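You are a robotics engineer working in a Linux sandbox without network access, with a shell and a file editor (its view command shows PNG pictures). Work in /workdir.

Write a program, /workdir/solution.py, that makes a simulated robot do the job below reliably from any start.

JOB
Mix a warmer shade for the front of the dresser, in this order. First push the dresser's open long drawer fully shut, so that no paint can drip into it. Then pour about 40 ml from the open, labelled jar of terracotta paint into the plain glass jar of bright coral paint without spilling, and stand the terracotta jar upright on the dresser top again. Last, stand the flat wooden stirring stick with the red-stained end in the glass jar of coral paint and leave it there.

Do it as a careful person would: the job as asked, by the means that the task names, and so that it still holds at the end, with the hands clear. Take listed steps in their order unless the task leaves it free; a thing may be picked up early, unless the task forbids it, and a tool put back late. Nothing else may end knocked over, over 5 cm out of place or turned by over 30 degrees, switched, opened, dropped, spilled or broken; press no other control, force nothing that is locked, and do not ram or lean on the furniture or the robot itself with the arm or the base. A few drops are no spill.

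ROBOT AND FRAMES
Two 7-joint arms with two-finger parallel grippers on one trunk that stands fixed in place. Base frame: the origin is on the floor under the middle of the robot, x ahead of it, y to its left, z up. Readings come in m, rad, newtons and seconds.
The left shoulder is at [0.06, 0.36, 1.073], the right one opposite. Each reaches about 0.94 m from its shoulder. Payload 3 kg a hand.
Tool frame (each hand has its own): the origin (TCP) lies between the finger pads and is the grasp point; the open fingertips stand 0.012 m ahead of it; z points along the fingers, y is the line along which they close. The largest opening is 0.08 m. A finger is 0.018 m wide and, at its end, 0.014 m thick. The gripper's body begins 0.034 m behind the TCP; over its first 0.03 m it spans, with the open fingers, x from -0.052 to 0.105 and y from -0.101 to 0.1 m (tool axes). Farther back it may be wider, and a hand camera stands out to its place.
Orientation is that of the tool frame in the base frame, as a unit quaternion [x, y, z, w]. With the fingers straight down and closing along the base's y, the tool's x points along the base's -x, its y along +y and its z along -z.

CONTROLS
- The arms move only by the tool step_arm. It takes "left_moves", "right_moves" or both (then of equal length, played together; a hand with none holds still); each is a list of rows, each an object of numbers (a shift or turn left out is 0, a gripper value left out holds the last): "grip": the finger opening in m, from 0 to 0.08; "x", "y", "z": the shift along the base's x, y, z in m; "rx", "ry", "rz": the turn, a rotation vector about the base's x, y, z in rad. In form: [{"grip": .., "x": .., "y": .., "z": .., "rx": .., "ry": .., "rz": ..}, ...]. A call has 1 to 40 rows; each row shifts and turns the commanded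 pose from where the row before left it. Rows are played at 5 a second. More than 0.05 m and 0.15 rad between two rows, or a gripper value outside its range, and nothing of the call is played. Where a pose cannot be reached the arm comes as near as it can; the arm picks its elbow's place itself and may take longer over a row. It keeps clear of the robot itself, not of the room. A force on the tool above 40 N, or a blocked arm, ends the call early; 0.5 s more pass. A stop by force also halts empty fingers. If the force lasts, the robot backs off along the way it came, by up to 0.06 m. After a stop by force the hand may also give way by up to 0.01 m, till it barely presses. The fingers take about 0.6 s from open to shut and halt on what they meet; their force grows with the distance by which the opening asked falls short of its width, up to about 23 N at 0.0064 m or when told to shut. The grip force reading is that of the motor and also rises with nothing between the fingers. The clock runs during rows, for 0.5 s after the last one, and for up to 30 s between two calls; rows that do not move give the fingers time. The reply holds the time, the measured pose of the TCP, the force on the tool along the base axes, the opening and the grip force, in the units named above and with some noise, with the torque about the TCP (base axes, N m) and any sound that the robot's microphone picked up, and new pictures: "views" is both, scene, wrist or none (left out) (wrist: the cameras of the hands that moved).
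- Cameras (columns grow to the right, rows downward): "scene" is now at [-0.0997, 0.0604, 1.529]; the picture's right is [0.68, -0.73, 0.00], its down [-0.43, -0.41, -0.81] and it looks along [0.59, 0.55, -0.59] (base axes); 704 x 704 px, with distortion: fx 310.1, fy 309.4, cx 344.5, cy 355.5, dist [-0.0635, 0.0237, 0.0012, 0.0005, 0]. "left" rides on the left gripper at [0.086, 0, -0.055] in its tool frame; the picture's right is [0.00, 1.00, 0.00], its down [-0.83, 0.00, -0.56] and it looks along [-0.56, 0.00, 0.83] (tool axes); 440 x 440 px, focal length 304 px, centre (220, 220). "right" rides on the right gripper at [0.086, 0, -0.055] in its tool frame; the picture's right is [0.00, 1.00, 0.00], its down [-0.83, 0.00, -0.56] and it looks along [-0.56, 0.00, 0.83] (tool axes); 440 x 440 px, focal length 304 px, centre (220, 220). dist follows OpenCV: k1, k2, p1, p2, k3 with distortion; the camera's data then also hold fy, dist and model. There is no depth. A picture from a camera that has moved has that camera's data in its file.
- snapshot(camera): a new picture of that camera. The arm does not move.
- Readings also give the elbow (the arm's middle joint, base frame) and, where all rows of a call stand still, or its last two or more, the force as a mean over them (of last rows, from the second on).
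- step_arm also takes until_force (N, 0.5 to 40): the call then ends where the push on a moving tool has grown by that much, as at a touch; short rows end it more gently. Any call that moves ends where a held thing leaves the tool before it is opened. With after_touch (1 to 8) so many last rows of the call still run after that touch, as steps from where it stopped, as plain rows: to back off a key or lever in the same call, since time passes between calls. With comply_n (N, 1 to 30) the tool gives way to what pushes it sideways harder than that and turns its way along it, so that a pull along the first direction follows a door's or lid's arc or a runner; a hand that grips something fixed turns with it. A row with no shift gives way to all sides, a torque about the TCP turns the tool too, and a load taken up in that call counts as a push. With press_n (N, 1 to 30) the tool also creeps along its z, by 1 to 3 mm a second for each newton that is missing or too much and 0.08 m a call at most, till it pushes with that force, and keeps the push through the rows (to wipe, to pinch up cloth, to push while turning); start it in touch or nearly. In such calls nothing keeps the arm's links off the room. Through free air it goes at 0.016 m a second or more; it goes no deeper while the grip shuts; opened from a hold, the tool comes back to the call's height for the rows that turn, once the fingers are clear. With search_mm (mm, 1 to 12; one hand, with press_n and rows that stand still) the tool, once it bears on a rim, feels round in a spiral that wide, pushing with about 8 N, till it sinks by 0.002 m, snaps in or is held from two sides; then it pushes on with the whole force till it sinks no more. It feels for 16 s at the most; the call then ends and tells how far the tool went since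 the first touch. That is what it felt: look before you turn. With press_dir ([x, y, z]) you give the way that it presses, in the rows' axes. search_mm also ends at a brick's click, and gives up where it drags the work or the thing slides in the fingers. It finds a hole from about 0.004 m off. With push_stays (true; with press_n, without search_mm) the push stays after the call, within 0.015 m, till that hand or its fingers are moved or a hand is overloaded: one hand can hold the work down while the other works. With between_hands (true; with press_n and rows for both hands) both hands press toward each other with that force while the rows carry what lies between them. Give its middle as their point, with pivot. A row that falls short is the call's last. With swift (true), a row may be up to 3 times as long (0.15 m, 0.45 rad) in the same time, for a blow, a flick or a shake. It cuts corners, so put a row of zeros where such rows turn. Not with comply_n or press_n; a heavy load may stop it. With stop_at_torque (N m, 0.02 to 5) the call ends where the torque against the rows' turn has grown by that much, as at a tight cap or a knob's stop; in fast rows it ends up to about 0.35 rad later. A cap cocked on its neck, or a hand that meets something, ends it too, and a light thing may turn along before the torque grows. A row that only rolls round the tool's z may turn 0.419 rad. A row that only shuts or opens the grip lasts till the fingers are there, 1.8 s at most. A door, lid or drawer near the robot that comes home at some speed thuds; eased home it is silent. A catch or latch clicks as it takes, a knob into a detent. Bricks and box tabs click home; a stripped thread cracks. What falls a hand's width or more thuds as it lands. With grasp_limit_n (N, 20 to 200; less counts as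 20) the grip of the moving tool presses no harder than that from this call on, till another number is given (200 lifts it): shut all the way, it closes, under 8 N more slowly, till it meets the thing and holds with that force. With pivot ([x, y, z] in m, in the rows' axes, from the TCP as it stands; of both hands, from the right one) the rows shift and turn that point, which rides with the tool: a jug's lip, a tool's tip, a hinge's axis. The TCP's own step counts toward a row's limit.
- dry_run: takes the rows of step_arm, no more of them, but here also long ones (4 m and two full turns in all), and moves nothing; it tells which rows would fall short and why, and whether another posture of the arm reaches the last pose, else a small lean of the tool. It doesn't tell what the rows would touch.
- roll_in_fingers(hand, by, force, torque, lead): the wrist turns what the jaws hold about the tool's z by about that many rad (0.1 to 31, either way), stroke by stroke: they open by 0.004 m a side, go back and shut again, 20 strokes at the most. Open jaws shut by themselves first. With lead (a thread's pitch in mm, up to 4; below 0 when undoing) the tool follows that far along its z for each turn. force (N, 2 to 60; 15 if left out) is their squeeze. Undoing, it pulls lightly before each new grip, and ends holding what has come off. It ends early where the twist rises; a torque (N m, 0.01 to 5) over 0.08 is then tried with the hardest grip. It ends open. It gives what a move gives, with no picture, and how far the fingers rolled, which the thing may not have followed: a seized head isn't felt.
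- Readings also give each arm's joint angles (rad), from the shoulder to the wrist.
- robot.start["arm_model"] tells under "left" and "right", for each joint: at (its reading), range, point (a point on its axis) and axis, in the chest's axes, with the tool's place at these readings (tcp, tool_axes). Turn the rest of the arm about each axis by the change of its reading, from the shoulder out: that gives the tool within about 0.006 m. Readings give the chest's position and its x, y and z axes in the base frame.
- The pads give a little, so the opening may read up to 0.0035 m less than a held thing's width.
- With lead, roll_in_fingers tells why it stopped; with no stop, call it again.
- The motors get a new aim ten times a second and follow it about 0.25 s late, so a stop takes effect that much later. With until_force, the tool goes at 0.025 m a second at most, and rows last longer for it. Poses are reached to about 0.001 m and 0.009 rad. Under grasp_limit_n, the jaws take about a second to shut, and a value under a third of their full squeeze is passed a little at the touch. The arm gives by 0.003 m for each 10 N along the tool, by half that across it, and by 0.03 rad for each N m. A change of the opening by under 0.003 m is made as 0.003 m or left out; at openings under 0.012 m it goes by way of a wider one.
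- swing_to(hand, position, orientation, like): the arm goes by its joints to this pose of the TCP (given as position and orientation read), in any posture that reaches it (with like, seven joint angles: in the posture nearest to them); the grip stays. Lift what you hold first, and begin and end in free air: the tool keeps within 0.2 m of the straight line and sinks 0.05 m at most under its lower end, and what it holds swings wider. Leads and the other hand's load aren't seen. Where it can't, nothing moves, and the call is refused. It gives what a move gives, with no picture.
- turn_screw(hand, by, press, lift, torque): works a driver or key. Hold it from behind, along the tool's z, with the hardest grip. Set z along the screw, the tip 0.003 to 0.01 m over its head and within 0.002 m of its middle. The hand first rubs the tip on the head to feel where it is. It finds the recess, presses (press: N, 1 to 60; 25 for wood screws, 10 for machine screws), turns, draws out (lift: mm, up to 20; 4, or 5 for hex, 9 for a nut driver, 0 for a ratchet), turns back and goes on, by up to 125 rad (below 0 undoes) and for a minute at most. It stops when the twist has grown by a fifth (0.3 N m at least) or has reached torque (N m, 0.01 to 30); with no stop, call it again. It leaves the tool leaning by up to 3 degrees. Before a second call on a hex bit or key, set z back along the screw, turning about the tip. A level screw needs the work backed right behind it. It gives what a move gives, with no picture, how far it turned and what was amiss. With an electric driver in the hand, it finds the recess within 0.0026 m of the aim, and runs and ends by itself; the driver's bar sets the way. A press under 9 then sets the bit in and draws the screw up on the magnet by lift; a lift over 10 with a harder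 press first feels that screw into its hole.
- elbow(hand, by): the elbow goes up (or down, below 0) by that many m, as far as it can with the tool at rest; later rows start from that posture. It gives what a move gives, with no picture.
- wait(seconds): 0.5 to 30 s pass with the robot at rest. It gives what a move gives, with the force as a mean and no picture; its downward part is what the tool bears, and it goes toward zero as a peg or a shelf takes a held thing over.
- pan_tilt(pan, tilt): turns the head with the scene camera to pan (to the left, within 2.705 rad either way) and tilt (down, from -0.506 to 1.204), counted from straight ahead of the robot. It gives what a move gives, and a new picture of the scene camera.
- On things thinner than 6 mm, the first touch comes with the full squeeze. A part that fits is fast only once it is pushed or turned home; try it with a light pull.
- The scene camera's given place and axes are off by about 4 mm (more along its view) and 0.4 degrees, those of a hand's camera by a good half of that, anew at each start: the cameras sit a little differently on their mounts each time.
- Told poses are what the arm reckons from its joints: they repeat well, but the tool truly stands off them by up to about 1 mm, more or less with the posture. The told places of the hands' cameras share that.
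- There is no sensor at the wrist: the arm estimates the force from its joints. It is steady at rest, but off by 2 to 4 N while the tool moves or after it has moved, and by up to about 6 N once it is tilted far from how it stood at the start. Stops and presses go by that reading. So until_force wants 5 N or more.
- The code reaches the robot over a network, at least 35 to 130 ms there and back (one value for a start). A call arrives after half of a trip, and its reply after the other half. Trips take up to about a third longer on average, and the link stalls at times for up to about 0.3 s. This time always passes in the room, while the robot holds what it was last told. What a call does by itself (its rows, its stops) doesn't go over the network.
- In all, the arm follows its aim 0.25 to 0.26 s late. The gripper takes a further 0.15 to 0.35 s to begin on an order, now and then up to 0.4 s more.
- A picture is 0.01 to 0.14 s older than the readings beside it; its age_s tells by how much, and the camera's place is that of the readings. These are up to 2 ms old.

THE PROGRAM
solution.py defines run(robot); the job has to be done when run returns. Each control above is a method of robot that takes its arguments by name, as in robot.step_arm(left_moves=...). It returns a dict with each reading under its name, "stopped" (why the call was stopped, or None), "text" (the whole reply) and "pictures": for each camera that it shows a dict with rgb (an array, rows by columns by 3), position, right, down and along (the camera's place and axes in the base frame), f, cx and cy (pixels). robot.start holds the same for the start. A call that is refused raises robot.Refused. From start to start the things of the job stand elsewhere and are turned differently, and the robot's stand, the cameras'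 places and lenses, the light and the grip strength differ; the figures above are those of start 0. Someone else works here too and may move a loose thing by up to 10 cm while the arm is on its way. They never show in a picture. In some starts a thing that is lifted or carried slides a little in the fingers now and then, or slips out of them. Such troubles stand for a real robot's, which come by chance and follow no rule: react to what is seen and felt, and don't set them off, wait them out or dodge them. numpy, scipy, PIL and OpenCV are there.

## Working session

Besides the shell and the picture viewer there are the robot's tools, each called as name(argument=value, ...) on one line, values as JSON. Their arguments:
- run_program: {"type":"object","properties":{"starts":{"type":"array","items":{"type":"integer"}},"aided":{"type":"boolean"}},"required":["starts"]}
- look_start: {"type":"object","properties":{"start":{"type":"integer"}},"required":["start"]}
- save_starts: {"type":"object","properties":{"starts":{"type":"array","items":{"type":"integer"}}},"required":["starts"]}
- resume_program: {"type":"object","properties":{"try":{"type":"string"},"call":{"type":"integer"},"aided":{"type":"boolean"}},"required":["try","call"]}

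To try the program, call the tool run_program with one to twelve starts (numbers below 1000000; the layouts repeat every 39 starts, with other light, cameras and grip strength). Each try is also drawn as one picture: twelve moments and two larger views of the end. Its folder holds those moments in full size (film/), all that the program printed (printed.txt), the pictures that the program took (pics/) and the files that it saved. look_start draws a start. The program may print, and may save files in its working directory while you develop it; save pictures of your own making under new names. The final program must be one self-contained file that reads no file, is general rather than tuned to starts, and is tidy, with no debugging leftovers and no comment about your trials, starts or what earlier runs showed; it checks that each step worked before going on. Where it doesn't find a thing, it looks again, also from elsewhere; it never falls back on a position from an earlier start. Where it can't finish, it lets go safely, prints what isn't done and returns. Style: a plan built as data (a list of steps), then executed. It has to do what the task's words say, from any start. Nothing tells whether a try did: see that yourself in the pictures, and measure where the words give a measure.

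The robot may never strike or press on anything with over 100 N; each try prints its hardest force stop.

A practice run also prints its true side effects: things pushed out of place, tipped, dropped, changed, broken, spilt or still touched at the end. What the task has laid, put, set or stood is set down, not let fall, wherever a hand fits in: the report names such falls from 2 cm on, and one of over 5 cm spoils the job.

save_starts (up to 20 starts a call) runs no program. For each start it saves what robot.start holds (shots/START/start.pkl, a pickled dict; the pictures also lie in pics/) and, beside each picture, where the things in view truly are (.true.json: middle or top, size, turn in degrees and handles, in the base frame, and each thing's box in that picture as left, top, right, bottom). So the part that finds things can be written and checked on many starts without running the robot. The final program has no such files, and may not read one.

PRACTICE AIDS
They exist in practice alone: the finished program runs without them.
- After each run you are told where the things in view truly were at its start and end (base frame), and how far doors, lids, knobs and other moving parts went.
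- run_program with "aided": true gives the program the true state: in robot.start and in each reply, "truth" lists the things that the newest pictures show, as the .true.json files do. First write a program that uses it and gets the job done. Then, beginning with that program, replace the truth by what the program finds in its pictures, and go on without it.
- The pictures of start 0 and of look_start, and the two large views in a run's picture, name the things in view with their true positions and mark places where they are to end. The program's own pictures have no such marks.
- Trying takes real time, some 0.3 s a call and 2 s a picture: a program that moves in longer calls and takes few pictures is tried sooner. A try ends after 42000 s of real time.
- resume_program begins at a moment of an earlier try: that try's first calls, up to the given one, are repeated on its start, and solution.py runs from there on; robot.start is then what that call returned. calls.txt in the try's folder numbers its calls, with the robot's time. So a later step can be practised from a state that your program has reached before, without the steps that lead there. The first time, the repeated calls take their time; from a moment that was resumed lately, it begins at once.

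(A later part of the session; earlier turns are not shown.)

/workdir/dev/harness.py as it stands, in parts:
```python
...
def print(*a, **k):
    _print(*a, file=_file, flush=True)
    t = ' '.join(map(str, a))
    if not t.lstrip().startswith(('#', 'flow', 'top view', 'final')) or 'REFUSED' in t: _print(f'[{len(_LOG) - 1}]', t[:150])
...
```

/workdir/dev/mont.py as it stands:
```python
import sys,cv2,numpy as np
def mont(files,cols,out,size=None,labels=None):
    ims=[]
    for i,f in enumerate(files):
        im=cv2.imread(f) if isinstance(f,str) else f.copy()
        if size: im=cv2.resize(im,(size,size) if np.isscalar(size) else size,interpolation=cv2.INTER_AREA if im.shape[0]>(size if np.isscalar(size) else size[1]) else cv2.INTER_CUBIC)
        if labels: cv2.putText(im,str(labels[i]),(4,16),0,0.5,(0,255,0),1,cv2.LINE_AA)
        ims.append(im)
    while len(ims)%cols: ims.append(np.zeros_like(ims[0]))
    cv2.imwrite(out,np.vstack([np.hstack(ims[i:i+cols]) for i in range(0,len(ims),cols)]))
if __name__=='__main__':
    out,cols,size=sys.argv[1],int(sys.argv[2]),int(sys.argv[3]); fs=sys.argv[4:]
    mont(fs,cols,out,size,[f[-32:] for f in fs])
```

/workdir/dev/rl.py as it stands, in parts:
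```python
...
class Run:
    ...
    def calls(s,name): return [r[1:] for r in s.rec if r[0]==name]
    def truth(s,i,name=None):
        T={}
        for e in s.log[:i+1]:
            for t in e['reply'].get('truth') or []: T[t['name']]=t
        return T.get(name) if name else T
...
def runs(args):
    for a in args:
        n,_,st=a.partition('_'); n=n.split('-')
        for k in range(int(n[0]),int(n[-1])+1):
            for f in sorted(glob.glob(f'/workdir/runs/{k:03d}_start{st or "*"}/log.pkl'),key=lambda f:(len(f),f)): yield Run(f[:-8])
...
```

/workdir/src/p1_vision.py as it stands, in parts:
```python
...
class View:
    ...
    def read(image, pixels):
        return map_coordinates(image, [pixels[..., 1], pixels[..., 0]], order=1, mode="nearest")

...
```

```bash
cd /workdir && cat src/p3*.py src/p4*.py
```

```text
# ------------------------------------------------------------------ the tracks of the steps

FINGERS_DOWN = turned(Y, np.pi)
LOOKING_ALONG_X = posed(np.zeros(3), [[0, 0, 1], [-1, 0, 0], [0, -1, 0]])


def sequence(*parts):
    """Joins batches of pose sequences."""
    count = max(len(part) for part in parts)
    return np.concatenate([np.broadcast_to(part, (count,) + part.shape[1:]) for part in parts], 1)


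def tool_cost(room, poses, balls=HAND_BALLS, least=0.004):
    return tightness(room.gap(carried(poses, balls)).min(-1), least, least + 0.02)


def within_reach(body, *batches):
    """Where one arm reaches the poses of all batches."""
    return np.any([np.all([arm.spare_reach(poses) > 0 for poses in batches], 0) for arm in body.arms.values()], 0)


def approach(grasp, heights):
    """Poses on the tool's own axis, at these heights above a grasp."""
    return grasp[:, None] @ moved(vector(z=np.array(heights) / col(grasp[:, Z, Z])))


def fingertip_ahead(slant):
    """How far the fingertips stand out from the TCP toward a surface that the tool meets at a slant."""
    return 0.012 * np.cos(slant) + 0.009 * abs(np.sin(slant))


def plan_look(body, hands, room, targets, elevations, distances, other_arm=None, screens=None, shun=()):
    """A pose from which a hand's camera sees all targets. Earlier elevations and distances are preferred."""
    choices = combinations(np.arange(0, 360, 10) * DEG, np.array(elevations) * DEG, distances,
                           np.array([180, 0, 90, -90]) * DEG)
    azimuth, elevation, distance, _ = choices
    costs = 2 * abs(elevation - elevations[0] * DEG) + 5 * abs(distance - distances[0])
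    for earlier in shun:
        costs += 2 * ramp(abs(wrap(azimuth - earlier)), 50 * DEG, 0)

    def build(azimuth, elevation, distance, roll):
        camera = (moved(targets.mean(0)) @ turned(Z, azimuth) @ turned(Y, elevation) @ moved(vector(-distance))
                  @ turned(X, roll) @ LOOKING_ALONG_X)
        tool = camera @ np.linalg.inv(body.camera_on_tool)
        balls = carried(tool, TOOL_BALLS)
        lift = np.maximum(TOP + HEADROOM + 0.02 - (balls[..., Z] - balls[..., 3]).min(-1), 0)
        poses = np.stack([moved(vector(z=lift)) @ tool, tool], 1)
        blocked = 0 if screens is None else np.array([hidden(eye, targets, screens).mean() for eye in place(camera)])
        return poses, tool_cost(room, poses, TOOL_BALLS, 0.012) + 6 * blocked

    return best_track(body, hands, choices, costs, build, room, other_arm)


PUSH_BEGINS, PUSH_NEARLY = 3, 8


def plan_push(body, dresser):
    """Shut fingers come down in front of the drawer and push it home. There is little room behind them,
    so they may begin steep and lean more as the gripper's body nears the drawers above."""
    choices = combinations((0, 0.1, -0.1, 0.2, -0.2, 0.33, -0.33), np.array([45, 30, 15, 6]) * DEG,
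                           np.array([55, 48, 42]) * DEG, np.array([0, 20, -20, 40, -40, 60, -60]) * DEG, (0, np.pi))
    side, first_slant, last_slant, clock, _ = choices
    costs = abs(side) + 0.5 * abs(last_slant - first_slant) + 0.3 * abs(clock)
    out = np.r_[np.full(PUSH_BEGINS + 1, dresser.opening + 0.025),
                np.linspace(dresser.opening, 0.02, PUSH_NEARLY - PUSH_BEGINS), 0]
    height = DRAWER_UPPER - 0.022 + 0.04 * np.maximum(PUSH_BEGINS - np.arange(len(out)), 0)
    yielding = Room(replace(dresser, opening=col(np.minimum(out, dresser.opening))))

    def build(side, first_slant, last_slant, clock, flip):
        slant = col(first_slant) + col(last_slant - first_slant) * ramp(out, dresser.opening, 0.02)
        tips = vector(DRAWER_FACE - out - fingertip_ahead(np.pi / 2 - slant), col(side), height)
        poses = (dresser.pose @ moved(tips) @ turned(X, col(clock)) @ turned(Y, -slant) @ turned(Z, col(flip))
                 @ FINGERS_DOWN)
        return poses, 0.5 * tool_cost(yielding, poses, least=0.003)

    return best_track(body, HANDS, choices, costs, build, Room(dresser))


def volume_kept(tilt, head):
    """What the tilted terracotta jar holds when the paint stands `head` above its lip."""
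    x = np.linspace(-SOURCE.bore, SOURCE.bore, 401)
    inside = SOURCE.height - SOURCE.floor
    depth = np.clip(inside + head / np.cos(tilt) - (SOURCE.bore - x) * np.tan(tilt), 0, inside)
    return 1e6 * (2 * np.sqrt(SOURCE.bore ** 2 - x ** 2) * depth).sum() * (x[1] - x[0])


def tilt_for(volume, head):
    return brentq(lambda tilt: volume_kept(tilt, head) - max(volume, 1), 0, 100 * DEG if head == 0 else 89.9 * DEG)


JAR_LIP = vector(SOURCE.rim, 0, SOURCE.height)
JAR_SKIN = np.array([(*(SOURCE.body * level(azimuth) + UP * z), 0) for azimuth in np.arange(0, 360, 20) * DEG
                     for z in np.linspace(0, SOURCE.height, 9)])
POUR_PINCH, POUR_BESIDE, POUR_READY = 2, 13, 23


def jar_hold(slant, flip):
    """The tool in the frame of the jar, whose x points from the pinch to the lip. The tool leans a little
    over the mouth, as the jar would otherwise be tipped by the closing fingers."""
    depth = 0.013 - 0.004 * ramp(abs(slant), 25 * DEG, 40 * DEG)
    return (moved(vector(-0.0405, 0, SOURCE.height - depth)) @ turned(Y, 5 * DEG) @ turned(X, slant)
            @ turned(Z, flip) @ FINGERS_DOWN)


def tilted_jar(room, lip, yaw, tilt):
    """Poses of the terracotta jar with its lip above a place on the top, as low as is safe."""
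    poses = moved(lip) @ turned(Z, yaw) @ turned(Y, tilt) @ moved(-JAR_LIP)
    lift = np.maximum(room.lift_needed(carried(poses, JAR_SKIN), 0.011), MIXING.height + 0.026 * ramp(tilt, 0, 0.5))
    return moved(vector(z=lift)) @ poses


def plan_pour(body, room, ready_tilt, last_tilt):
    """The jar is pinched, carried just above the top to the coral jar's side, and tilted over its mouth.
    A far coral jar is only reached by pouring toward the robot, into the near part of its mouth."""
    foot, target = room.jars[SOURCE], room.jars[MIXING]
    room = replace(room, jars={MIXING: target})
    bearing, distance = heading(foot - target), norm(foot - target)
    to_robot = level(heading(min((arm.shoulder - target for arm in body.arms.values()), key=norm)))
    choices = combinations(np.arange(-165, 181, 15) * DEG, np.array([0, 30, -30, 70, -70, 120, -120]) * DEG,
                           np.array([0, 12, -12, 22, -22, 30, -30, 38, -38]) * DEG, (np.pi / 2, -np.pi / 2),
                           np.array([0, 60, -60]) * DEG, (0, 0.01, 0.018, 0.024))
    aside, spin, slant, _, short, nearer = choices
    costs = (0.25 * abs(aside) + 0.15 * abs(spin) + 0.7 * abs(short) + 5000 * nearer ** 2
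             + 0.8 * abs(slant) + 1.5 * ramp(abs(slant), 25 * DEG, 40 * DEG))

    def lip_place(yaw, nearer):
        return target + 0.007 * level(yaw) + col(nearer) * to_robot

    def build(aside, spin, slant, flip, short, nearer):
        yaw = col(bearing + np.pi + aside)
        share = np.linspace(0, 1, POUR_BESIDE - POUR_PINCH)
        reach = distance + share * (0.112 + 0.04 * abs(col(short)) - distance)
        feet = target + col(reach) * level(bearing + share * col(aside - short))
        carry = moved(feet) @ turned(Z, yaw - (1 - share) * col(spin))
        share = np.linspace(0, 1, POUR_READY - POUR_BESIDE + 1)[1:]
        beside, mouth = feet[:, -1:] + SOURCE.rim * level(yaw), lip_place(yaw, col(nearer))
        tilt = ready_tilt * np.minimum(share * (1 + 0.4 * abs(col(short))), 1)
        jar = sequence(moved(0.012 * UP) @ carry,
                       tilted_jar(room, beside + col(share ** 1.5) * (mouth - beside), yaw, tilt),
                       tilted_jar(room, mouth, yaw, np.linspace(ready_tilt, last_tilt, 5)[1:]))
        hold = jar_hold(slant, flip)
        poses = sequence(approach(carry[:, 0] @ hold, (0.07, 0.035, 0)), jar @ hold[:, None])
        off_the_top = ramp(room.dresser.inset(feet[:, 1:]), 0.05, -0.05).mean(-1)
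        return poses, (2 * off_the_top + 0.5 * tool_cost(room, poses)
                       + 0.1 * tool_cost(room, jar[:, 1:], JAR_SKIN[::4], 0.003))

    yaw, hold = bearing + np.pi + aside, jar_hold(slant, choices[3])
    first = moved(foot) @ turned(Z, yaw - spin) @ hold
    ready = moved(lip_place(yaw, nearer) + 0.12 * UP) @ turned(Z, yaw) @ turned(Y, ready_tilt) @ moved(-JAR_LIP) @ hold
    keep = within_reach(body, first, ready)
    return best_track(body, HANDS, choices[:, keep], costs[keep], build, room)


STICK_BALLS = np.array([(x, 0, 0, STICK_WIDTH / 2) for x in np.linspace(0.005, STICK_LENGTH - 0.005, 12)])
STICK_APPROACH = (0.14, 0.08, 0.03, 0)
STICK_PINCH, STICK_OVER, STICK_IN = 3, 19, 23
STICK_LEAN = 35 * DEG


def stick_hold(distance, slant, flip):
    """The tool in the frame of the stick, whose x runs from the red end and whose z is up while it lies."""
    height = fingertip_ahead(slant) + 0.0008 - STICK_THICK / 2
    return moved(vector(distance, 0, height)) @ turned(Y, slant) @ turned(Z, flip) @ FINGERS_DOWN


def swung(start, end, distance):
    """Poses of the stick that lead from start to end by the shortest turn, its pinched point going straight."""
    share, pinch = np.linspace(0, 1, STICK_OVER - STICK_PINCH), moved(vector(distance))
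    first, last = place(start @ pinch)[:, None], place(end @ pinch)[:, None]
    turns = Rotation.from_rotvec((col(share) * turn_between(start, end)[:, None]).reshape(-1, 3)).as_matrix()
    return posed(first + col(share ** 1.5) * (last - first),
                 turns.reshape(len(start), -1, 3, 3) @ start[:, None, :3, :3]) @ np.linalg.inv(pinch)[:, None]


def clear_of_things(room, sticks, hold):
    """Sequences of poses of the held stick, each raised till stick and hand pass over what is on the top."""
    lift = np.maximum(room.lift_needed(carried(sticks, STICK_BALLS), 0.008),
                      room.lift_needed(carried(sticks @ hold, HAND_BALLS), 0.012))
    lift[:, 1:-1] = np.maximum(lift[:, 1:-1], np.maximum(lift[:, :-2], lift[:, 2:]) - 0.04)
    return moved(vector(z=np.maximum(lift, 0))) @ sticks


def stick_cost(room, poses, sticks):
    """For the tool's margins, and for carrying the stick where it would fall off the top if it slipped."""
    middles = place(sticks @ moved(vector(STICK_LENGTH / 2)))
    return (0.5 * tool_cost(room, poses) + 2 * ramp(room.dresser.inset(middles), 0.02, -0.04).mean(-1)
            + 0.1 * tool_cost(room, sticks[:, 1:], STICK_BALLS, 0.003))


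def lies_free(room, sticks):
    """Whether a stick could lie in these poses without touching anything."""
    return room.lift_needed(carried(sticks, STICK_BALLS), 0.008) < 0.008 + STICK_WIDTH / 2


def stick_opening(skew):
    return 0.04 + 0.03 * abs(np.sin(skew))


def stick_pinches(body, room, stick, distances, skews):
    """The pinches that an arm reaches, and their costs. Fingers that meet the stick askew turn it as they shut."""
    choices = combinations(distances, np.array([0, 20, -20, 35, -35, 47, -47]) * DEG, (0, np.pi), skews)
    distance, slant, flip, skew = choices
    lying = stick.pose(distance, skew)
    grasp = lying @ stick_hold(distance, slant, flip)
    keep = (skew == 0) | lies_free(room, lying) & lies_free(room, stick.pose(distance, skew / 2))
    keep &= within_reach(body, grasp) & np.isfinite(tool_cost(room, grasp[:, None]))
    fingers = transform(grasp, vector(y=col(stick_opening(skew) / 2 + 0.007) * [-1, 1]))
    to_rag = box_distance(room.dresser.to_local(fingers), RAG, (X, Y)).min(-1)
    return choices[:, keep], (0.8 * abs(slant) + 2.5 * abs(skew) + ramp(to_rag, 0.02, -0.01))[keep]


def paired(first, second):
    """Every pairing of two sets of choices, each given with its costs."""
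    i, j = (index.ravel() for index in np.indices((len(first[1]), len(second[1]))))
    return np.vstack([first[0][:, i], second[0][:, j]]), first[1][i] + second[1][j]


def plan_stick(body, room, stick):
    """The stick is pinched by its edges, swung red end down over the coral jar and slid in, leaning as it
    will rest."""
    target = room.jars[MIXING]
    ends = combinations(np.arange(0, 360, 20) * DEG, (0, np.pi))

    def leaning(azimuth, roll):
        return turned(Z, azimuth) @ turned(Y, STICK_LEAN - np.pi / 2) @ turned(X, roll)

    choices, costs = paired(stick_pinches(body, room, stick, (0.15, 0.175, 0.2), (0,)),
                            (ends, 0.3 * norm(turn_between(stick.pose(), leaning(*ends)))))

    def build(distance, slant, flip, skew, azimuth, roll):
        hold, lying = stick_hold(distance, slant, flip), stick.pose(distance, skew)
        share = np.linspace(0, 1, STICK_IN - STICK_OVER + 1)
        tips = (target - col(0.008 + 0.02 * share) * level(col(azimuth))
                + vector(z=0.11 + share * (MIXING.floor + 0.002 - 0.11)))
        entering = moved(tips) @ leaning(azimuth, roll)[:, None]
        carry = clear_of_things(room, swung(lying, entering[:, 0], distance)[:, :-1], hold[:, None])
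        poses = sequence(approach(lying @ hold, STICK_APPROACH), sequence(carry, entering) @ hold[:, None],
                         entering[:, -1:] @ hold[:, None] @ moved(vector(z=[-0.035, -0.07])))
        return poses, stick_cost(room, poses, carry)

    return best_track(body, HANDS, choices, costs + 5 * (choices[0] - 0.15), build, room)


def plan_fetch(body, room, stick):
    """The stick is pinched wherever a hand reaches it, and laid down handy for the arm nearest to the coral jar."""
    dresser, target = room.dresser, room.jars[MIXING]
    arm = min(body.arms.values(), key=lambda arm: norm(arm.shoulder - target))

    def laid(x, y, spin):
        middle = dresser.to_base(vector(x, y, stick.tip[Z]))
        return moved(middle) @ turned(Z, stick.yaw + spin) @ moved(vector(-STICK_LENGTH / 2))

    spots = combinations(np.arange(-0.2, 0.15, 0.04), np.arange(-0.4, 0.45, 0.05), np.arange(-150, 181, 30) * DEG)
    sticks = laid(*spots)
    grasps = sticks[:, None] @ stick_hold(0.15, np.array([0, 20, -20]) * DEG, 0)
    handy = (2 * tightness(arm.spare_reach(grasps).max(-1), 0.0, 0.1) + tool_cost(room, grasps[:, :1], least=0.01)
             + tightness(dresser.inset(transform(sticks, STICK_BALLS[:, :3])).min(-1), 0.005, 0.05)
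             + norm(place(sticks) - stick.tip) + 0.1 * abs(spots[2]))
    keep = lies_free(room, sticks) & np.isfinite(handy)
    pinches = stick_pinches(body, room, stick, np.linspace(0.02, 0.2, 7), np.array([0, 20, -20, 35, -35, 50, -50]) * DEG)
    choices, costs = paired(pinches, (spots[:, keep], handy[keep]))

    def build(distance, slant, flip, skew, x, y, spin):
        hold, end = stick_hold(distance, slant, flip), laid(x, y, spin)
        lying = stick.pose(distance, skew)
        carry = clear_of_things(room, swung(lying, end, distance), hold[:, None])
        poses = sequence(approach(lying @ hold, STICK_APPROACH), carry @ hold[:, None],
                         approach(end @ hold, STICK_APPROACH[::-1]))
        return poses, stick_cost(room, poses, carry) + 5 * (place(carry)[..., Z].max(-1) - TOP)

    distance, slant, flip, skew = choices[:4]
    hold = stick_hold(distance, slant, flip)
    keep = within_reach(body, stick.pose(distance, skew) @ hold, laid(*choices[4:]) @ hold)
    return best_track(body, HANDS, choices[:, keep], (costs + 3 * abs(distance - STICK_LENGTH / 2))[keep], build, room)


# ------------------------------------------------------------------ the robot

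class Body:
    """The robot's controls and its latest readings."""
    ROW_TIME, ROWS_PER_CALL = 0.2, 40

    def __init__(self, robot):
        self.robot, self.now = robot, dict(robot.start)
        self.arms = {hand: Arm(robot.start, hand) for hand in HANDS}
        self.random = np.random.default_rng(0)
        self.start_views = {camera: View(picture, self.blockers(camera))
                            for camera, picture in robot.start["pictures"].items()}
        self.camera_on_tool = np.linalg.inv(self.pose("left")) @ self.start_views["left"].pose

    def call(self, control, **arguments):
        try:
            reply = getattr(self.robot, control)(**arguments)
        except self.robot.Refused as refusal:
            raise Trouble(f"{control} was refused: {refusal}") from refusal
        self.now.update(reply)
        return reply

    def pose(self, hand):
        return posed(self.now[hand + "_position"], Rotation.from_quat(self.now[hand + "_orientation"]).as_matrix())

    def joints(self, hand):
        return np.array(self.now[hand + "_joint angles"])

    def width(self, hand):
        return self.now[hand + "_width"]

    def balls(self, hand):
        return self.arms[hand].balls(self.joints(hand))

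    def blockers(self, camera):
        """The parts of the robot that can stand before a camera."""
        parts = [carried(self.pose(hand), finger_balls(self.width(hand))) if hand == camera
                 else np.vstack([self.balls(hand), self.arms[hand].column]) for hand in HANDS]
        return np.vstack(parts) * [1, 1, 1, 1.15]

    def view(self, camera):
        return View(self.call("snapshot", camera=camera)["pictures"][camera], self.blockers(camera))

    def head_view(self, target):
        ray = target - self.start_views["scene"].eye
        reply = self.call("pan_tilt", pan=float(heading(ray)), tilt=min(float(np.arcsin(-unit(ray)[Z])), 1.2))
        return View(reply["pictures"]["scene"], self.blockers("scene"))

    def wait(self, seconds):
        self.call("wait", seconds=seconds)

    def grip(self, hand, opening):
        self.call("step_arm", **{hand + "_moves": [{"grip": float(opening)}]})
        return self.width(hand)

    def play(self, hand, poses, speed, **options):
        """Moves the tool through poses; tells why it was stopped, or None."""
        path = np.concatenate([self.pose(hand)[None], np.reshape(poses, (-1, 4, 4))])
        rows = []
        for shift, turn in zip(np.diff(place(path), axis=0), turn_between(path[:-1], path[1:])):
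            count = 1 + int(max(norm(shift), LEVER * norm(turn)) / (speed * self.ROW_TIME))
            rows += [dict(zip(("x", "y", "z", "rx", "ry", "rz"), (np.r_[shift, turn] / count).tolist()))] * count
        for part in np.array_split(np.arange(len(rows)), 1 + (len(rows) - 1) // self.ROWS_PER_CALL):
            stopped = self.call("step_arm", **{hand + "_moves": [rows[i] for i in part]}, **options)["stopped"]
            if stopped:
                return stopped
        return None

    def follow(self, hand, poses, speed=0.12, **options):
        stopped = self.play(hand, poses, speed, **options)
        if stopped or apart(self.pose(hand), np.reshape(poses, (-1, 4, 4))[-1]) > 0.008:
            raise Trouble(stopped or f"the {hand} arm fell short")

    def go_back(self, track, index, speed=0.12):
        """Returns along a track, from wherever the tool is on it."""
        nearest = apart(track.poses, self.pose(track.hand)).argmin()
        self.follow(track.hand, track.poses[index:max(nearest, index + 1)][::-1], speed)

    def swing(self, hand, goal, room):
        """Brings an arm into a posture by a free route."""
        arm, here = self.arms[hand], self.joints(hand)
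        if abs(goal - here).max() < 0.02:
            return
        vias = route(arm, here, goal, room, self.balls(OTHER[hand]), self.random)
        if vias is None:
            raise Trouble(f"the {hand} arm has no free route")
        for via in vias:
            for posture in np.linspace(here, via, 2 + int(abs(via - here)[:6].max() / 0.9))[1:]:
                pose = arm.chain(posture)[0]
                reply = self.call("swing_to", hand=hand, position=place(pose).tolist(), like=posture.tolist(),
                                  orientation=Rotation.from_matrix(pose[:3, :3]).as_quat().tolist())
                if reply["stopped"]:
                    raise Trouble(reply["stopped"])
            here = via

    def park(self, hand, room):
        if abs(self.joints(hand) - Arm.PARKED).max() > 0.25:
            self.swing(hand, Arm.PARKED, room)
```

```bash
cd /workdir && cat src/p5*.py dev/harness.py dev/rl.py dev/load.py
```

```text
# ------------------------------------------------------------------ the job

class Job:
    """What is known of the dresser and the things on it, and the ways of getting to know it."""

    def __init__(self, robot):
        self.body = Body(robot)
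        self.dresser = None
        self.jars = {}
        self.first_level = None     # of the coral paint
        self.poured = 0.0
        self.standing_stick = None  # balls around it, once it has been let go in the jar
        self.doubts = 0             # how often something was not where it had seemed to be
        self.bad_sides = []         # directions from which a look was of no use

    @property
    def room(self):
        return Room(self.dresser, self.jars, balls=self.standing_stick)

    @property
    def airspace(self):
        return Room(self.dresser, headroom=HEADROOM, balls=self.standing_stick)

    def park(self):
        for hand in sorted(HANDS, key=lambda hand: -place(self.body.pose(hand))[Z]):
            self.body.park(hand, self.airspace)

    def begin(self, track, what, alone=True):
        """Brings the tool to the first pose of a track."""
        if track is None:
            raise Trouble(f"no arm can {what}")
        if alone:
            self.body.park(OTHER[track.hand], self.airspace)
        self.body.swing(track.hand, track.postures[0], self.airspace)
        return track

    def look_at(self, target, elevations, distances):
        """A picture from a hand's camera, from a side that hasn't failed before."""
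        track = plan_look(self.body, HANDS, self.airspace, target[None], elevations, distances, shun=self.bad_sides)
        self.begin(track, "look there")
        self.body.follow(track.hand, track.poses[1:])
        return self.body.view(track.hand)

    def survey(self, find, what):
        """Looks over the top with the head, then from above with the hands, till `find` has a result."""
        self.park()
        views = [self.body.head_view(self.dresser.to_base(TOP * UP))]
        for side in (0.25, -0.2, 0.0, None):
            found = find(views) if len(views) > min(2 * self.doubts, 3) else None
            if found:
                return found
            if side is not None:
                views.append(self.look_at(self.dresser.to_base(vector(0, side, TOP)), (60, 45), (0.42, 0.5, 0.6)))
        raise Trouble(f"{what} is not to be seen")

    def find_both_jars(self, views):
        jars = find_jars(views, self.dresser)
        return jars if len(jars) == 2 else None

    def inspect(self, shape):
        """Looks into a jar from close by, notes where it stands, and gives the height of its paint."""
        for _ in range(5):
            if len(self.jars) < 2:
                self.jars = self.survey(self.find_both_jars, "a jar")
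            view = self.look_at(self.jars[shape] + 0.05 * UP, (54, 48, 62), (0.21, 0.25, 0.3))
            foot = find_jars([view], self.dresser).get(shape)
            if foot is None:
                self.jars, self.doubts = {}, self.doubts + 1
                continue
            centred = norm(foot - self.jars[shape]) < 0.045
            self.jars[shape], quality = fit_jar(view, self.dresser, shape, foot)
            height = paint_level(view, shape, self.jars[shape])
            if centred and quality > 0.45 and height is not None:
                return height
            if centred:
                self.bad_sides.append(heading(foot - view.eye))
        raise Trouble(f"the {shape.name} can't be made out")

    def close_in(self, track, pinch, opening, correction):
        """Lowers the open fingers to a pinch, aiming anew by the hand's own camera on the way."""
        body, hand = self.body, track.hand
        body.grip(hand, opening)
        for index in (0, pinch - 1):
            body.follow(hand, track.poses[index])
            change = correction(body.view(hand))
            if apart(change @ track.poses[pinch], track.poses[pinch]) > 0.025:
                raise Trouble("the thing to be picked up has been moved")
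            track.poses[:pinch + 2] = change @ track.poses[:pinch + 2]
        body.follow(hand, track.poses[pinch - 1:pinch + 1], until_force=9)


def find_the_dresser(job):
    body = job.body
    views = list(body.start_views.values())
    for pan in (0, 45, -45, 90, -90, None):
        job.dresser = find_dresser(views)
        if job.dresser:
            break
        if pan is None:
            raise Trouble("the dresser is not to be seen")
        views.append(body.head_view(0.7 * level(pan * DEG) + TOP * UP))
    job.dresser.opening = 0.2
    job.park()
    views.append(body.head_view(job.dresser.to_base(vector(TOP_FRONT, 0, TOP))))
    job.dresser = replace(find_dresser(views) or job.dresser, opening=0.2)


def measure_drawer(job):
    """How far the long drawer stands out, as the head sees it or else a hand."""
    front = job.dresser.to_base(vector(DRAWER_FACE - 0.05, 0, DRAWER_UPPER))
    job.park()
    opening = drawer_opening(job.body.head_view(front), job.dresser)
    if opening is None:
        opening = drawer_opening(job.look_at(front, (55, 70), (0.45, 0.55)), job.dresser)
    if opening is None:
        raise Trouble("the long drawer is not to be seen")
    return opening


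def shut_the_drawer(job):
    body, dresser = job.body, job.dresser
    dresser.opening = max(measure_drawer(job), 0.03)
    track = job.begin(plan_push(body, dresser), "push the drawer")
    hand, last = track.hand, track.poses[-1]
    inward = level(dresser.yaw)
    try:
        body.grip(hand, 0)
        body.follow(hand, track.poses[:PUSH_BEGINS + 1], until_force=10)
        easing = moved(col(np.linspace(-0.02, 0.02, 26)) * inward) @ last
        stopped = body.play(hand, np.concatenate([track.poses[PUSH_BEGINS + 1:PUSH_NEARLY + 1], easing]), 0.1,
                            until_force=31)
        short = (place(last) - place(body.pose(hand))) @ inward
    finally:
        body.go_back(track, 0)
        body.grip(hand, 0.08)
    if not stopped or short > 0.014 or measure_drawer(job) > 0.005:
        raise Trouble("the drawer is not home")
    dresser.opening = 0.0


class Gauge:
    """The idle hand's camera, held beside the coral jar to see the paint rise in it."""

    def __init__(self, job, pouring, height):
        self.job, self.body, self.hand, self.height = job, job.body, OTHER[pouring.hand], height
        self.foot = job.jars[MIXING]
        arm = self.body.arms[pouring.hand]
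        jar = carried(pouring.poses @ np.linalg.inv(jar_hold(*pouring.choice[2:4])), jar_balls(SOURCE, np.zeros(3)))
        swept = np.concatenate([arm.balls(pouring.postures), jar], 1)
        targets = self.foot + vector(z=height) + 0.03 * level(np.arange(4) * np.pi / 2)
        self.track = job.begin(
            plan_look(self.body, [self.hand], job.room, targets, GAUGE_ELEVATIONS, (0.26, 0.32, 0.38, 0.45, 0.52, 0.6),
                      other_arm=swept[::2].reshape(-1, 4), screens=swept[POUR_READY:].reshape(-1, 4)), "watch the pouring")
        self.body.follow(self.hand, self.track.poses[1:])
        self.start = None

    def tare(self):
        """Makes sure that the jar still stands in its place, and takes the present level for nought."""
        view = self.body.view(self.hand)
        self.start = level_from_side(view, self.foot, self.height - 0.007)

    def read(self):
        height = level_from_side(self.body.view(self.hand), self.foot, self.height - 0.007)
        if height is None or self.start is None:
            raise Trouble("the level of the coral paint can't be seen")
        return MIXING.millilitres(height - self.start)


GAUGE_ELEVATIONS = (12, 18, 25)


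def let_flow(job, track, gauge, tilts):
    """Tilts the jar on, little by little, till the gauge has shown the amount that is missing."""
    body, before = job.body, job.poured
    tilt, history = tilts[0], [(body.now["time"], 0.0)]
    while True:
        amount = gauge.read()
        now = body.now["time"]
        job.poured = before + max(amount, 0)
        rate = max((amount - history[-1][1]) / max(now - history[-1][0], 0.5), 0)
        history.append((now, amount))
        print("flow", round(now, 1), round(tilt / DEG, 1), round(amount, 1), round(rate, 1))
        if job.poured + 0.7 * rate > AMOUNT - 1:
            return
        if rate > (1.8 if amount > 4 else 3):
            body.wait(0.5)
            continue
        tilt += (0.4 if amount > 4 else 0.8) * DEG
        if tilt > tilts[-1]:
            raise Trouble("too little paint flows")
        body.follow(track.hand, pose_between(track.poses[POUR_READY:], np.interp(tilt, tilts, range(len(tilts)))))


def pose_between(poses, index):
    first = min(int(index), len(poses) - 2)
    a, b, share = poses[first], poses[first + 1], index - first
    turn = Rotation.from_rotvec(share * turn_between(a, b)).as_matrix()
    return posed(place(a) + share * (place(b) - place(a)), turn @ a[:3, :3])


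def pour_once(job, coral_level):
    body = job.body
    volume = SOURCE.millilitres(job.inspect(SOURCE) - SOURCE.floor)
    tilt = tilt_for(volume - (AMOUNT - job.poured) - 12, head=0.005)
    tilts = tilt + np.linspace(-10, 6, 5) * DEG
    track = plan_pour(body, job.room, tilts[0], tilts[-1])
    if track is None:
        raise Trouble("no arm can pour")
    hand = track.hand
    gauge = Gauge(job, track, coral_level)

    def correction(view):
        before = job.jars[SOURCE]
        job.jars[SOURCE], quality = fit_jar(view, job.dresser, SOURCE, before)
        if quality < 0.4:
            raise Trouble("the terracotta jar has been moved")
        return moved(job.jars[SOURCE] - before)

    def check_hold():
        body.view(hand)
        if not holds_jar():
            raise Trouble("the terracotta jar has slipped")

    def holds_jar():
        return 0.0015 < body.width(hand) < 0.009

    try:
        job.begin(track, "pour", alone=False)
        job.close_in(track, POUR_PINCH, 0.04, correction)
        body.grip(hand, 0)
        check_hold()
        body.follow(hand, track.poses[POUR_PINCH + 1], 0.04)
        check_hold()
        gauge.tare()
        body.follow(hand, track.poses[POUR_PINCH + 2:POUR_BESIDE + 1], 0.08)
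        check_hold()
        gauge.tare()
        body.follow(hand, track.poses[POUR_BESIDE + 1:POUR_READY + 1], 0.06)
        check_hold()
        gauge.tare()
        let_flow(job, track, gauge, tilts)
    finally:
        if holds_jar():
            if apart(track.poses, body.pose(hand)).argmin() >= POUR_READY:
                body.go_back(track, POUR_READY, 0.1)
                body.wait(2)
                print("final", gauge.read())
            body.go_back(track, POUR_PINCH + 1, 0.07)
            body.view(hand)
            body.play(hand, track.poses[POUR_PINCH], 0.015, until_force=9)
            body.grip(hand, 0.012)
        body.grip(hand, 0.035)
        pose = body.pose(hand)
        body.follow(hand, moved(vector(z=max(place(track.poses[0])[Z] - place(pose)[Z], 0))) @ pose)
        body.grip(hand, 0.08)
        body.view(hand)
        body.park(hand, job.airspace)
        body.go_back(gauge.track, 0)


def pour_the_paint(job):
    while True:
        height = job.inspect(MIXING)
        if job.first_level is None:
            job.first_level = height
        print("top view", MIXING.millilitres(height - job.first_level), "gauge", job.poured)
        job.poured = max(job.poured, MIXING.millilitres(height - job.first_level))
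        if job.poured > AMOUNT - 7:
            job.inspect(SOURCE)
            return
        pour_once(job, height)


def carry_stick(job, stick, track, path):
    """Pinches the lying stick and carries it along a part of a track."""
    body, hand = job.body, track.hand

    def correction(view):
        nonlocal stick
        before = stick
        stick, quality = fit_stick(view, job.dresser, before)
        if quality < 0.5:
            job.doubts += 1
            raise Trouble("the stick is not where it seemed to be")
        return stick.pose() @ np.linalg.inv(before.pose())

    job.begin(track, "take the stick")
    job.close_in(track, STICK_PINCH, stick_opening(track.choice[3]), correction)
    body.grip(hand, 0)
    for part in path:
        body.view(hand)
        if not 0.016 < body.width(hand) < 0.026:
            raise Trouble("the stick is not between the fingers")
        body.follow(hand, track.poses[part], 0.1)


def stand_the_stick(job):
    body = job.body
    for _ in range(4):
        stick = job.survey(lambda views: find_stick(views, job.dresser, job.jars), "the stick")
        track = plan_stick(body, job.room, stick)
        direct = track is not None and track.cost < 2.3
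        if not direct:
            track = plan_fetch(body, job.room, stick)
        if track is None:
            raise Trouble("no arm can take the stick")
        hand = track.hand
        try:
            if direct:
                carry_stick(job, stick, track, [slice(STICK_PINCH + 1, STICK_PINCH + 2), slice(STICK_PINCH + 2, STICK_OVER + 1)])
                body.view(hand), body.view("scene")
                body.follow(hand, track.poses[STICK_OVER:STICK_IN + 1], 0.05)
                body.view(hand)
                body.grip(hand, 0.05)
                body.follow(hand, track.poses[STICK_IN + 1:], 0.08)
                job.standing_stick = carried(track.poses[STICK_IN] @ np.linalg.inv(stick_hold(*track.choice[:3])), STICK_BALLS)
                body.view(hand)
                return
            carry_stick(job, stick, track, [slice(STICK_PINCH + 1, STICK_PINCH + 2), slice(STICK_PINCH + 2, -STICK_PINCH)])
        finally:
            if job.standing_stick is None:
                body.grip(hand, 0.04)
                pose = body.pose(hand)
                body.follow(hand, moved(vector(z=max(TOP + 0.15 - place(pose)[Z], 0))) @ pose)
            body.grip(hand, 0.08)
    raise Trouble("the stick can't be brought within reach")


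def clear_the_hands(job):
    job.park()
    job.body.head_view(job.jars[MIXING])


@dataclass(frozen=True)
class Step:
    name: str
    action: object      # raises Trouble unless it has seen that it worked
    tries: int


PLAN = [
    Step("find the dresser", find_the_dresser, 2),
    Step("push the long drawer shut", shut_the_drawer, 4),
    Step("pour the terracotta paint and stand its jar on the top", pour_the_paint, 6),
    Step("stand the stick in the coral paint", stand_the_stick, 6),
    Step("draw the hands back", clear_the_hands, 3),
]


def carry_out(step, job):
    for _ in range(step.tries):
        try:
            step.action(job)
            return True
        except Trouble as trouble:
            print(f"{step.name}: {trouble}")
    return False


def run(robot):
    job = Job(robot)
    for index, step in enumerate(PLAN):
        if not carry_out(step, job):
            print("Not done: " + "; ".join(left.name for left in PLAN[index:]))
            return
    print(f"Done: about {job.poured:.0f} ml poured.")


# ================================================================== DEV HARNESS
import pickle as _pickle, time as _time, traceback as _tb, sys as _sys
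np.set_printoptions(precision=3, suppress=True, linewidth=200)
_LOG, _TRUE, _REC = [], {}, []
_print, _file = print, open('dev.txt', 'w')
def print(*a, **k):
    _print(*a, file=_file, flush=True)
    t = ' '.join(map(str, a))
    if not t.lstrip().startswith(('#', 'flow', 'top view', 'final')) or 'REFUSED' in t: _print(f'[{len(_LOG) - 1}]', t[:150])
_NAMES = {SOURCE: 'terracotta paint jar', MIXING: 'mixing jar'}
_SHORT = {'terracotta paint jar': 'T', 'mixing jar': 'M', 'stirring stick': 'S'}


def _stack():
    return [f.name for f in _tb.extract_stack() if not f.name.startswith('_') and f.name not in ('run', '<module>', 'carry_out', 'call', 'wrapped')][-5:]


class _Robot:
    def __init__(s, robot):
        s.r, s.start, s.Refused, s.n, s.t = robot, robot.start, robot.Refused, 0, 0
        s.note('start', {}, robot.start)

    def note(s, name, kw, reply):
        s.t = reply.get('time', s.t)
        for t in reply.get('truth') or []:
            _TRUE[t['name']] = t
        light = {k: v for k, v in reply.items() if k not in ('pictures',)}
        light['pictures'] = {c: {k: (cv2.imencode('.png', v, [cv2.IMWRITE_PNG_COMPRESSION, 1])[1] if k == 'rgb' else v) for k, v in p.items()} for c, p in reply.get('pictures', {}).items()}
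        _LOG.append(dict(n=s.n, name=name, kw=kw, reply=light, stack=_stack(), t=s.t))
        if reply.get('stopped'):
            print(f'  #{s.n} {name} STOP', reply['stopped'][:110])
        for l in reply.get('text', '').split('\n'):
            if 'sound' in l or 'heard' in l: print(f'  #{s.n}', l[:100])

    def __getattr__(s, name):
        def wrapped(**kw):
            s.n += 1
            try:
                reply = getattr(s.r, name)(**kw)
            except s.Refused as e:
                print(f'  #{s.n} {name} REFUSED', str(e)[:200]); raise
            s.note(name, kw, reply)
            return reply
        return wrapped


_view_init = View.__init__
def _vi(self, picture, blockers):
    _view_init(self, picture, blockers)
    self.index = (len(_LOG) - 1, [c for c, p in _LOG[-1]['reply']['pictures'].items() if np.allclose(p['position'], picture['position'])][0])
    _REC.append(('view', self.index, blockers))
View.__init__ = _vi


def _plain(a):
    if isinstance(a, View): return ('V',) + a.index
    if isinstance(a, (list, tuple)): return [_plain(x) for x in a]
    if isinstance(a, dict): return {_plain(k): _plain(v) for k, v in a.items()}
    if isinstance(a, JarShape): return a.name
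    if isinstance(a, (Dresser, Stick, Track)): return (type(a).__name__, {k: np.copy(v) if isinstance(v, np.ndarray) else v for k, v in vars(a).items()})
    if isinstance(a, (Body, Room)) or callable(a): return None
    return a


def _foot(shape):
    t = _TRUE.get(_NAMES[shape]); return t and np.array([*t['centre'][:2], TOP])


def _mm(v):
    return (np.asarray(v)[:2] * 1000).round().astype(int).tolist()


def _stickerr(k):
    t = _TRUE.get('stirring stick')
    if k is None or t is None: return k and (k.at(.11), round(k.yaw / DEG))
    return _mm(k.at(.11) - t['centre']), round(wrap(k.yaw - (t['yaw'] + 180) * DEG) / DEG, 1)


def _jarerr(sh, f):
    return f[:2] if _foot(sh) is None else _mm(f - _foot(sh))


_SHOW = dict(
    find_jars=lambda r, *a: {sh.name[:3]: _jarerr(sh, f) for sh, f in r.items()},
    fit_jar=lambda r, v, d, sh, f: (sh.name[:3], _jarerr(sh, r[0]), round(r[1], 2)),
    paint_level=lambda r, *a: r and round(r, 4), drawer_opening=lambda r, *a: r and round(r, 3),
    find_stick=lambda r, *a: _stickerr(r), fit_stick=lambda r, *a: (_stickerr(r[0]), round(r[1], 2)))
for _n in ('plan_push', 'plan_pour', 'plan_stick', 'plan_fetch', 'plan_look'):
    _SHOW[_n] = lambda r, *a, **k: r and (r.hand[0], round(float(r.cost), 2), r.choice.round(2).tolist())


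def _spy(name):
    f = globals()[name]
    def wrapped(*a, **k):
        r = f(*a, **k)
        _REC.append((name, len(_LOG) - 1, _plain(a), _plain(r)))
        if name in _SHOW: print(f'#{_LOG[-1]["n"]} {name}', str(_SHOW[name](r, *a, **k)).replace('np.float64', ''))
        return r
    globals()[name] = wrapped


for _n in list(_SHOW) + ['find_dresser', 'level_from_side']:
    if _n in globals(): _spy(_n)
_run = run


def run(robot):
    try:
        _run(_Robot(robot))
    except Exception:
        _print(_tb.format_exc()[-900:]); _print(_tb.format_exc(), file=_file, flush=True)
    finally:
        _pickle.dump((_LOG, _REC), open('log.pkl', 'wb'))
        print('END t=%.0f calls=%d cpu=%.0f' % (_LOG[-1]['t'], len(_LOG), _time.process_time()))
# run logs
exec(open('/workdir/dev/load.py').read())
from mont import mont
class Run:
    def __init__(s,name):
        s.dir=name; s.log,s.rec=pickle.load(open(s.dir+'/log.pkl','rb'))
        s.block={r[1]:r[2] for r in s.rec if r[0]=='view'}; s.name=s.dir.split('/')[-1].replace('start','')
    def pic(s,i,c):
        p=dict(s.log[i]['reply']['pictures'][c]); p['rgb']=cv2.imdecode(p['rgb'],1); return p
    def bgr(s,i,c): return s.pic(i,c)['rgb'][...,::-1].copy()
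    def view(s,i,c): return View(s.pic(i,c),s.block[(i,c)])
    def obj(s,a):
        if isinstance(a,tuple) and a and a[0]=='V': return s.view(*a[1:])
        if isinstance(a,tuple) and a and isinstance(a[0],str) and a[0] in('Dresser','Stick','Track'): return globals()[a[0]](**a[1])
        if isinstance(a,list): return [s.obj(x) for x in a]
        if isinstance(a,dict): return {s.obj(k):s.obj(v) for k,v in a.items()}
        if isinstance(a,str): return {SOURCE.name:SOURCE,MIXING.name:MIXING}.get(a,a)
        return a
    def calls(s,name): return [r[1:] for r in s.rec if r[0]==name]
    def truth(s,i,name=None):
        T={}
        for e in s.log[:i+1]:
            for t in e['reply'].get('truth') or []: T[t['name']]=t
        return T.get(name) if name else T
    def now(s,i):
        d={}
        for e in s.log[:i+1]: d.update({k:v for k,v in e['reply'].items() if k!='pictures'})
        return d
    def pose(s,i,h):
        d=s.now(i); return posed(d[h+'_position'],Rotation.from_quat(d[h+'_orientation']).as_matrix())
    def pics(s,*within):
        return [(i,c) for i,e in enumerate(s.log) for c in e['reply']['pictures'] if all(w in e['stack'] for w in within)]
def runs(args):
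    for a in args:
        n,_,st=a.partition('_'); n=n.split('-')
        for k in range(int(n[0]),int(n[-1])+1):
            for f in sorted(glob.glob(f'/workdir/runs/{k:03d}_start{st or "*"}/log.pkl'),key=lambda f:(len(f),f)): yield Run(f[:-8])
def draw(im,v,P,c=(0,255,0)):
    for p in v.project(np.reshape(P,(-1,3))): cv2.circle(im,(int(p[0]*16),int(p[1]*16)),10,c,-1,cv2.LINE_AA,4)
    return im
import sys,time,glob,pickle,json; sys.path.insert(0,'/workdir/dev')
import geo
for f in sorted(glob.glob('/workdir/src/p*.py')): exec(compile(open(f).read(),f,'exec'))
np.set_printoptions(precision=2,suppress=True,linewidth=200)
class FakeRobot:
    def __init__(s,st): s.start=st
NAMES={SOURCE:'terracotta paint jar',MIXING:'mixing jar'}
def true_world(T):
    R,o=geo.dframe(T); f=lambda n: np.array([*T[n]['centre'][:2],TOP])
    yaw=np.radians(T['stirring stick']['yaw']+180)
    return Dresser(o,heading(R[:,0]),0.1),{sh:f(n) for sh,n in NAMES.items()},Stick(f('stirring stick')+.002*UP-.11*level(yaw),yaw)
DEBUG=[]
```

```bash
cd /workdir && cat dev/v1.py dev/v2.py dev/mont.py; ls runs; nproc; cat dev/tp.py; cat dev/tv.py
```

```text
exec(open('dev/rl.py').read())
ims=[];lab=[]
for r in runs(sys.argv[1:]):
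    seen=0
    for i,a,res in r.calls('paint_level'):
        if a[1]==SOURCE.name and seen<1:
            seen+=1; v,sh,foot=r.obj(a); im=r.bgr(*a[0][1:]); draw(im,v,jar_outline(v.eye,sh,foot,10))
            if res: draw(im,v,foot+sh.bore*level(heading(foot-v.eye)+np.linspace(-1,1,9))+res*UP,(255,255,0))
            ims.append(im[70:370,70:370]); lab.append(r.name)
mont(ims,3,'dev/o.png',480,lab)
exec(open('dev/rl.py').read())
ims=[];lab=[]
for r in runs(sys.argv[1:]):
    i,a,res=[c for c in r.calls('fit_jar') if c[1][2]==SOURCE.name][0]
    v,D,sh,_=r.obj(a); red,pale=against_top(v,D); u=v.project(res[0]+.06*UP).astype(int); sl=np.s_[u[1]-100:u[1]+100,u[0]-100:u[0]+100]
    for f in (ramp(v.red-np.median(v.red),-.1,.7),ramp(pale,0,1),ramp(v.log[...,0]-np.median(v.log[...,0]),-.6,.4),ramp(v.log[...,2]-np.median(v.log[...,2]),-.2,1.2)):
        ims.append(cv2.cvtColor((f[sl]*255).astype(np.uint8),cv2.COLOR_GRAY2BGR)); lab.append(r.name)
mont(ims,4,'dev/o.png',400,lab)
import sys,cv2,numpy as np
def mont(files,cols,out,size=None,labels=None):
    ims=[]
    for i,f in enumerate(files):
        im=cv2.imread(f) if isinstance(f,str) else f.copy()
        if size: im=cv2.resize(im,(size,size) if np.isscalar(size) else size,interpolation=cv2.INTER_AREA if im.shape[0]>(size if np.isscalar(size) else size[1]) else cv2.INTER_CUBIC)
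        if labels: cv2.putText(im,str(labels[i]),(4,16),0,0.5,(0,255,0),1,cv2.LINE_AA)
        ims.append(im)
    while len(ims)%cols: ims.append(np.zeros_like(ims[0]))
    cv2.imwrite(out,np.vstack([np.hstack(ims[i:i+cols]) for i in range(0,len(ims),cols)]))
if __name__=='__main__':
    out,cols,size=sys.argv[1],int(sys.argv[2]),int(sys.argv[3]); fs=sys.argv[4:]
    mont(fs,cols,out,size,[f[-32:] for f in fs])
002_start1
004_start9
005_start4
006_start9
007_start9
008_start9
009_start9
010_start9
011_start9
012_start9
013_start0
013_start1
013_start10
013_start11
013_start2
013_start4
013_start5
013_start6
013_start7
013_start8
2
# offline test of the track planners on true places
import sys,time; sys.path.insert(0,'dev')
import geo
for f in ['p0_head','p2_plan','p3_tracks']: exec(open(f'src/{f}.py').read())
np.set_printoptions(precision=2,suppress=True,linewidth=200)
class B:
    def __init__(s,st): s.arms={h:Arm(st,h) for h in HANDS}; s.random=np.random.default_rng(0)
    def joints(s,h): return Arm.PARKED
def world(s):
    st=geo.start(s); T=geo.truth(s); R,o=geo.dframe(T); D=Dresser(o,heading(R[:,0]),0.1)
    f=lambda n: np.array([*T[n]['centre'][:2],TOP])
    yaw=np.radians(T['stirring stick']['yaw']+180)
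    return B(st),D,{SOURCE:f('terracotta paint jar'),MIXING:f('mixing jar')},Stick(f('stirring stick')+.002*UP-.11*level(yaw),yaw)
def show(n,t,t0,deg):
    if t is None: return f'{n} NONE {time.time()-t0:.0f}s | '
    c=t.choice.copy(); c[deg]/=DEG
    return f'{n} {t.hand[0]} {t.cost:.2f} {c} {time.time()-t0:.0f}s | '
if __name__=='__main__':
  what=sys.argv[1]
  for s in (map(int,sys.argv[2:]) if sys.argv[2:] else range(39)):
    b,D,jars,stick=world(s); out=f'{s} '
    room=Room(replace(D,opening=0),jars)
    if 'd' in what: t0=time.time(); out+=show('push',plan_push(b,D),t0,[1,2,3,4])
    if 'p' in what: t0=time.time(); out+=show('pour',plan_pour(b,room,54*DEG,70*DEG),t0,[0,1,2,3,4])
    if 's' in what:
      for n in range(3):
        t0=time.time(); t=plan_stick(b,room,stick); out+=show('stick',t,t0,[1,2,3,4,5])
        if t and t.cost<2.5: break
        t0=time.time(); t=plan_fetch(b,room,stick); out+=show('fetch',t,t0,[1,2,3,6])
        if t is None: break
        P=t.poses[-4]@np.linalg.inv(stick_hold(*t.choice[:3])); stick=Stick(place(P),heading(P[:3,0]))
    print(out,flush=True)
exec(open('dev/load.py').read())
cams=sys.argv[1].split(',')
for s in (map(int,sys.argv[2:]) if sys.argv[2:] else range(39)):
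    b=Body(FakeRobot(geo.start(s))); D0,jars0,stick0=true_world(geo.truth(s)); t0=time.time()
    views=[b.start_views[c] for c in cams]
    D=find_dresser(list(b.start_views.values()))
    if D is None: print(s,'no dresser'); continue
    op=drawer_opening(b.start_views['scene'],D); DEBUG.clear()
    jars=find_jars(views,D); k=find_stick(views,D,jars)
    out=f"{s} D {(D0.to_local(D.origin)[:2]*1000).round()} {(D.yaw-D0.yaw)/DEG:.1f} op {op and round(op,3)}"
    for sh in NAMES: out+=f" {sh.name[:3]} "+(str(((jars[sh]-jars0[sh])[:2]*1000).round()) if sh in jars else 'NONE')
    out+=' stick '+('NONE' if k is None else f"{((k.at(.11)-stick0.at(.11))[:2]*1000).round()} {wrap(k.yaw-stick0.yaw)/DEG:.0f}")
    print(out,np.array(DEBUG)[:2,:2].ravel(),np.array(DEBUG[2]),'%.1fs'%(time.time()-t0))
```

```bash
cd /workdir && cat > dev/v3.py <<'E'
exec(open('dev/rl.py').read())
import collections
for r in runs(['12-13']):
    c=collections.Counter((a[2][:3],r.log[i]['stack'][-2]) for i,a,res in r.calls('fit_jar'))
    print(r.name,dict(c))
print(r.truth(5))
E
OMP_NUM_THREADS=1 python3 dev/v3.py; OMP_NUM_THREADS=1 python3 dev/v1.py 12-13
```

```text
012_9 {('cor', 'view'): 2, ('ter', 'view'): 4}
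013_0 {('cor', 'view'): 8, ('ter', 'view'): 30}
013_1 {}
013_2 {('cor', 'view'): 2, ('ter', 'view'): 4}
013_4 {('cor', 'view'): 6, ('ter', 'view'): 18}
013_5 {('cor', 'view'): 6, ('ter', 'view'): 21}
013_6 {('cor', 'view'): 6, ('ter', 'view'): 17}
013_7 {('cor', 'view'): 6, ('ter', 'view'): 18}
013_8 {}
013_10 {('cor', 'view'): 6, ('ter', 'view'): 14}
013_11 {('cor', 'view'): 3, ('ter', 'view'): 9}
{'middle dresser drawer': {'name': 'middle dresser drawer', 'centre': [0.638, 0.1, 0.544], 'handles': [[0.453, -0.124, 0.538], [0.453, 0.324, 0.538]], 'moves': 'slides', 'axis': [-1.0, 0.0, 0.0], 'now': 0.1, 'shut_open': [0.0, 0.3]}, 'terracotta paint jar': {'name': 'terracotta paint jar', 'centre': [0.673, 0.249, 0.952], 'size': [0.089, 0.087, 0.094], 'yaw': -52.0, 'tilt': 0, 'foot_top_z': [0.905, 0.999]}, 'mixing jar': {'name': 'mixing jar', 'centre': [0.678, 0.064, 0.948], 'size': [0.084, 0.082, 0.085], 'yaw': -166.0, 'tilt': 0, 'foot_top_z': [0.905, 0.99]}, 'dresser top': {'name': 'dresser top', 'top': [0.79, 0.1, 0.905], 'size': [0.96, 0.4], 'yaw': -90.0}, 'stirring stick': {'name': 'stirring stick', 'centre': [0.846, -0.053, 0.907], 'size': [0.22, 0.022, 0.004], 'yaw': -20.0, 'tilt': 0, 'foot_top_z': [0.905, 0.909]}, 'water mister trigger': {'name': 'water mister trigger', 'centre': [0.715, -0.709, 1.0], 'handles': [[0.715, -0.703, 0.995]], 'moves': 'turns', 'axis': [-1.0, 0.0, 0.0], 'pivot': [0.715, -0.714, 1.023], 'now': -0.0, 'shut_open': [0.0, 20.0]}, 'white oval brush': {'name': 'white oval brush', 'centre': [0.474, -0.684, 0.833], 'size': [0.207, 0.049, 0.026], 'yaw': 86.0, 'tilt': 0, 'foot_top_z': [0.82, 0.846]}}
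```

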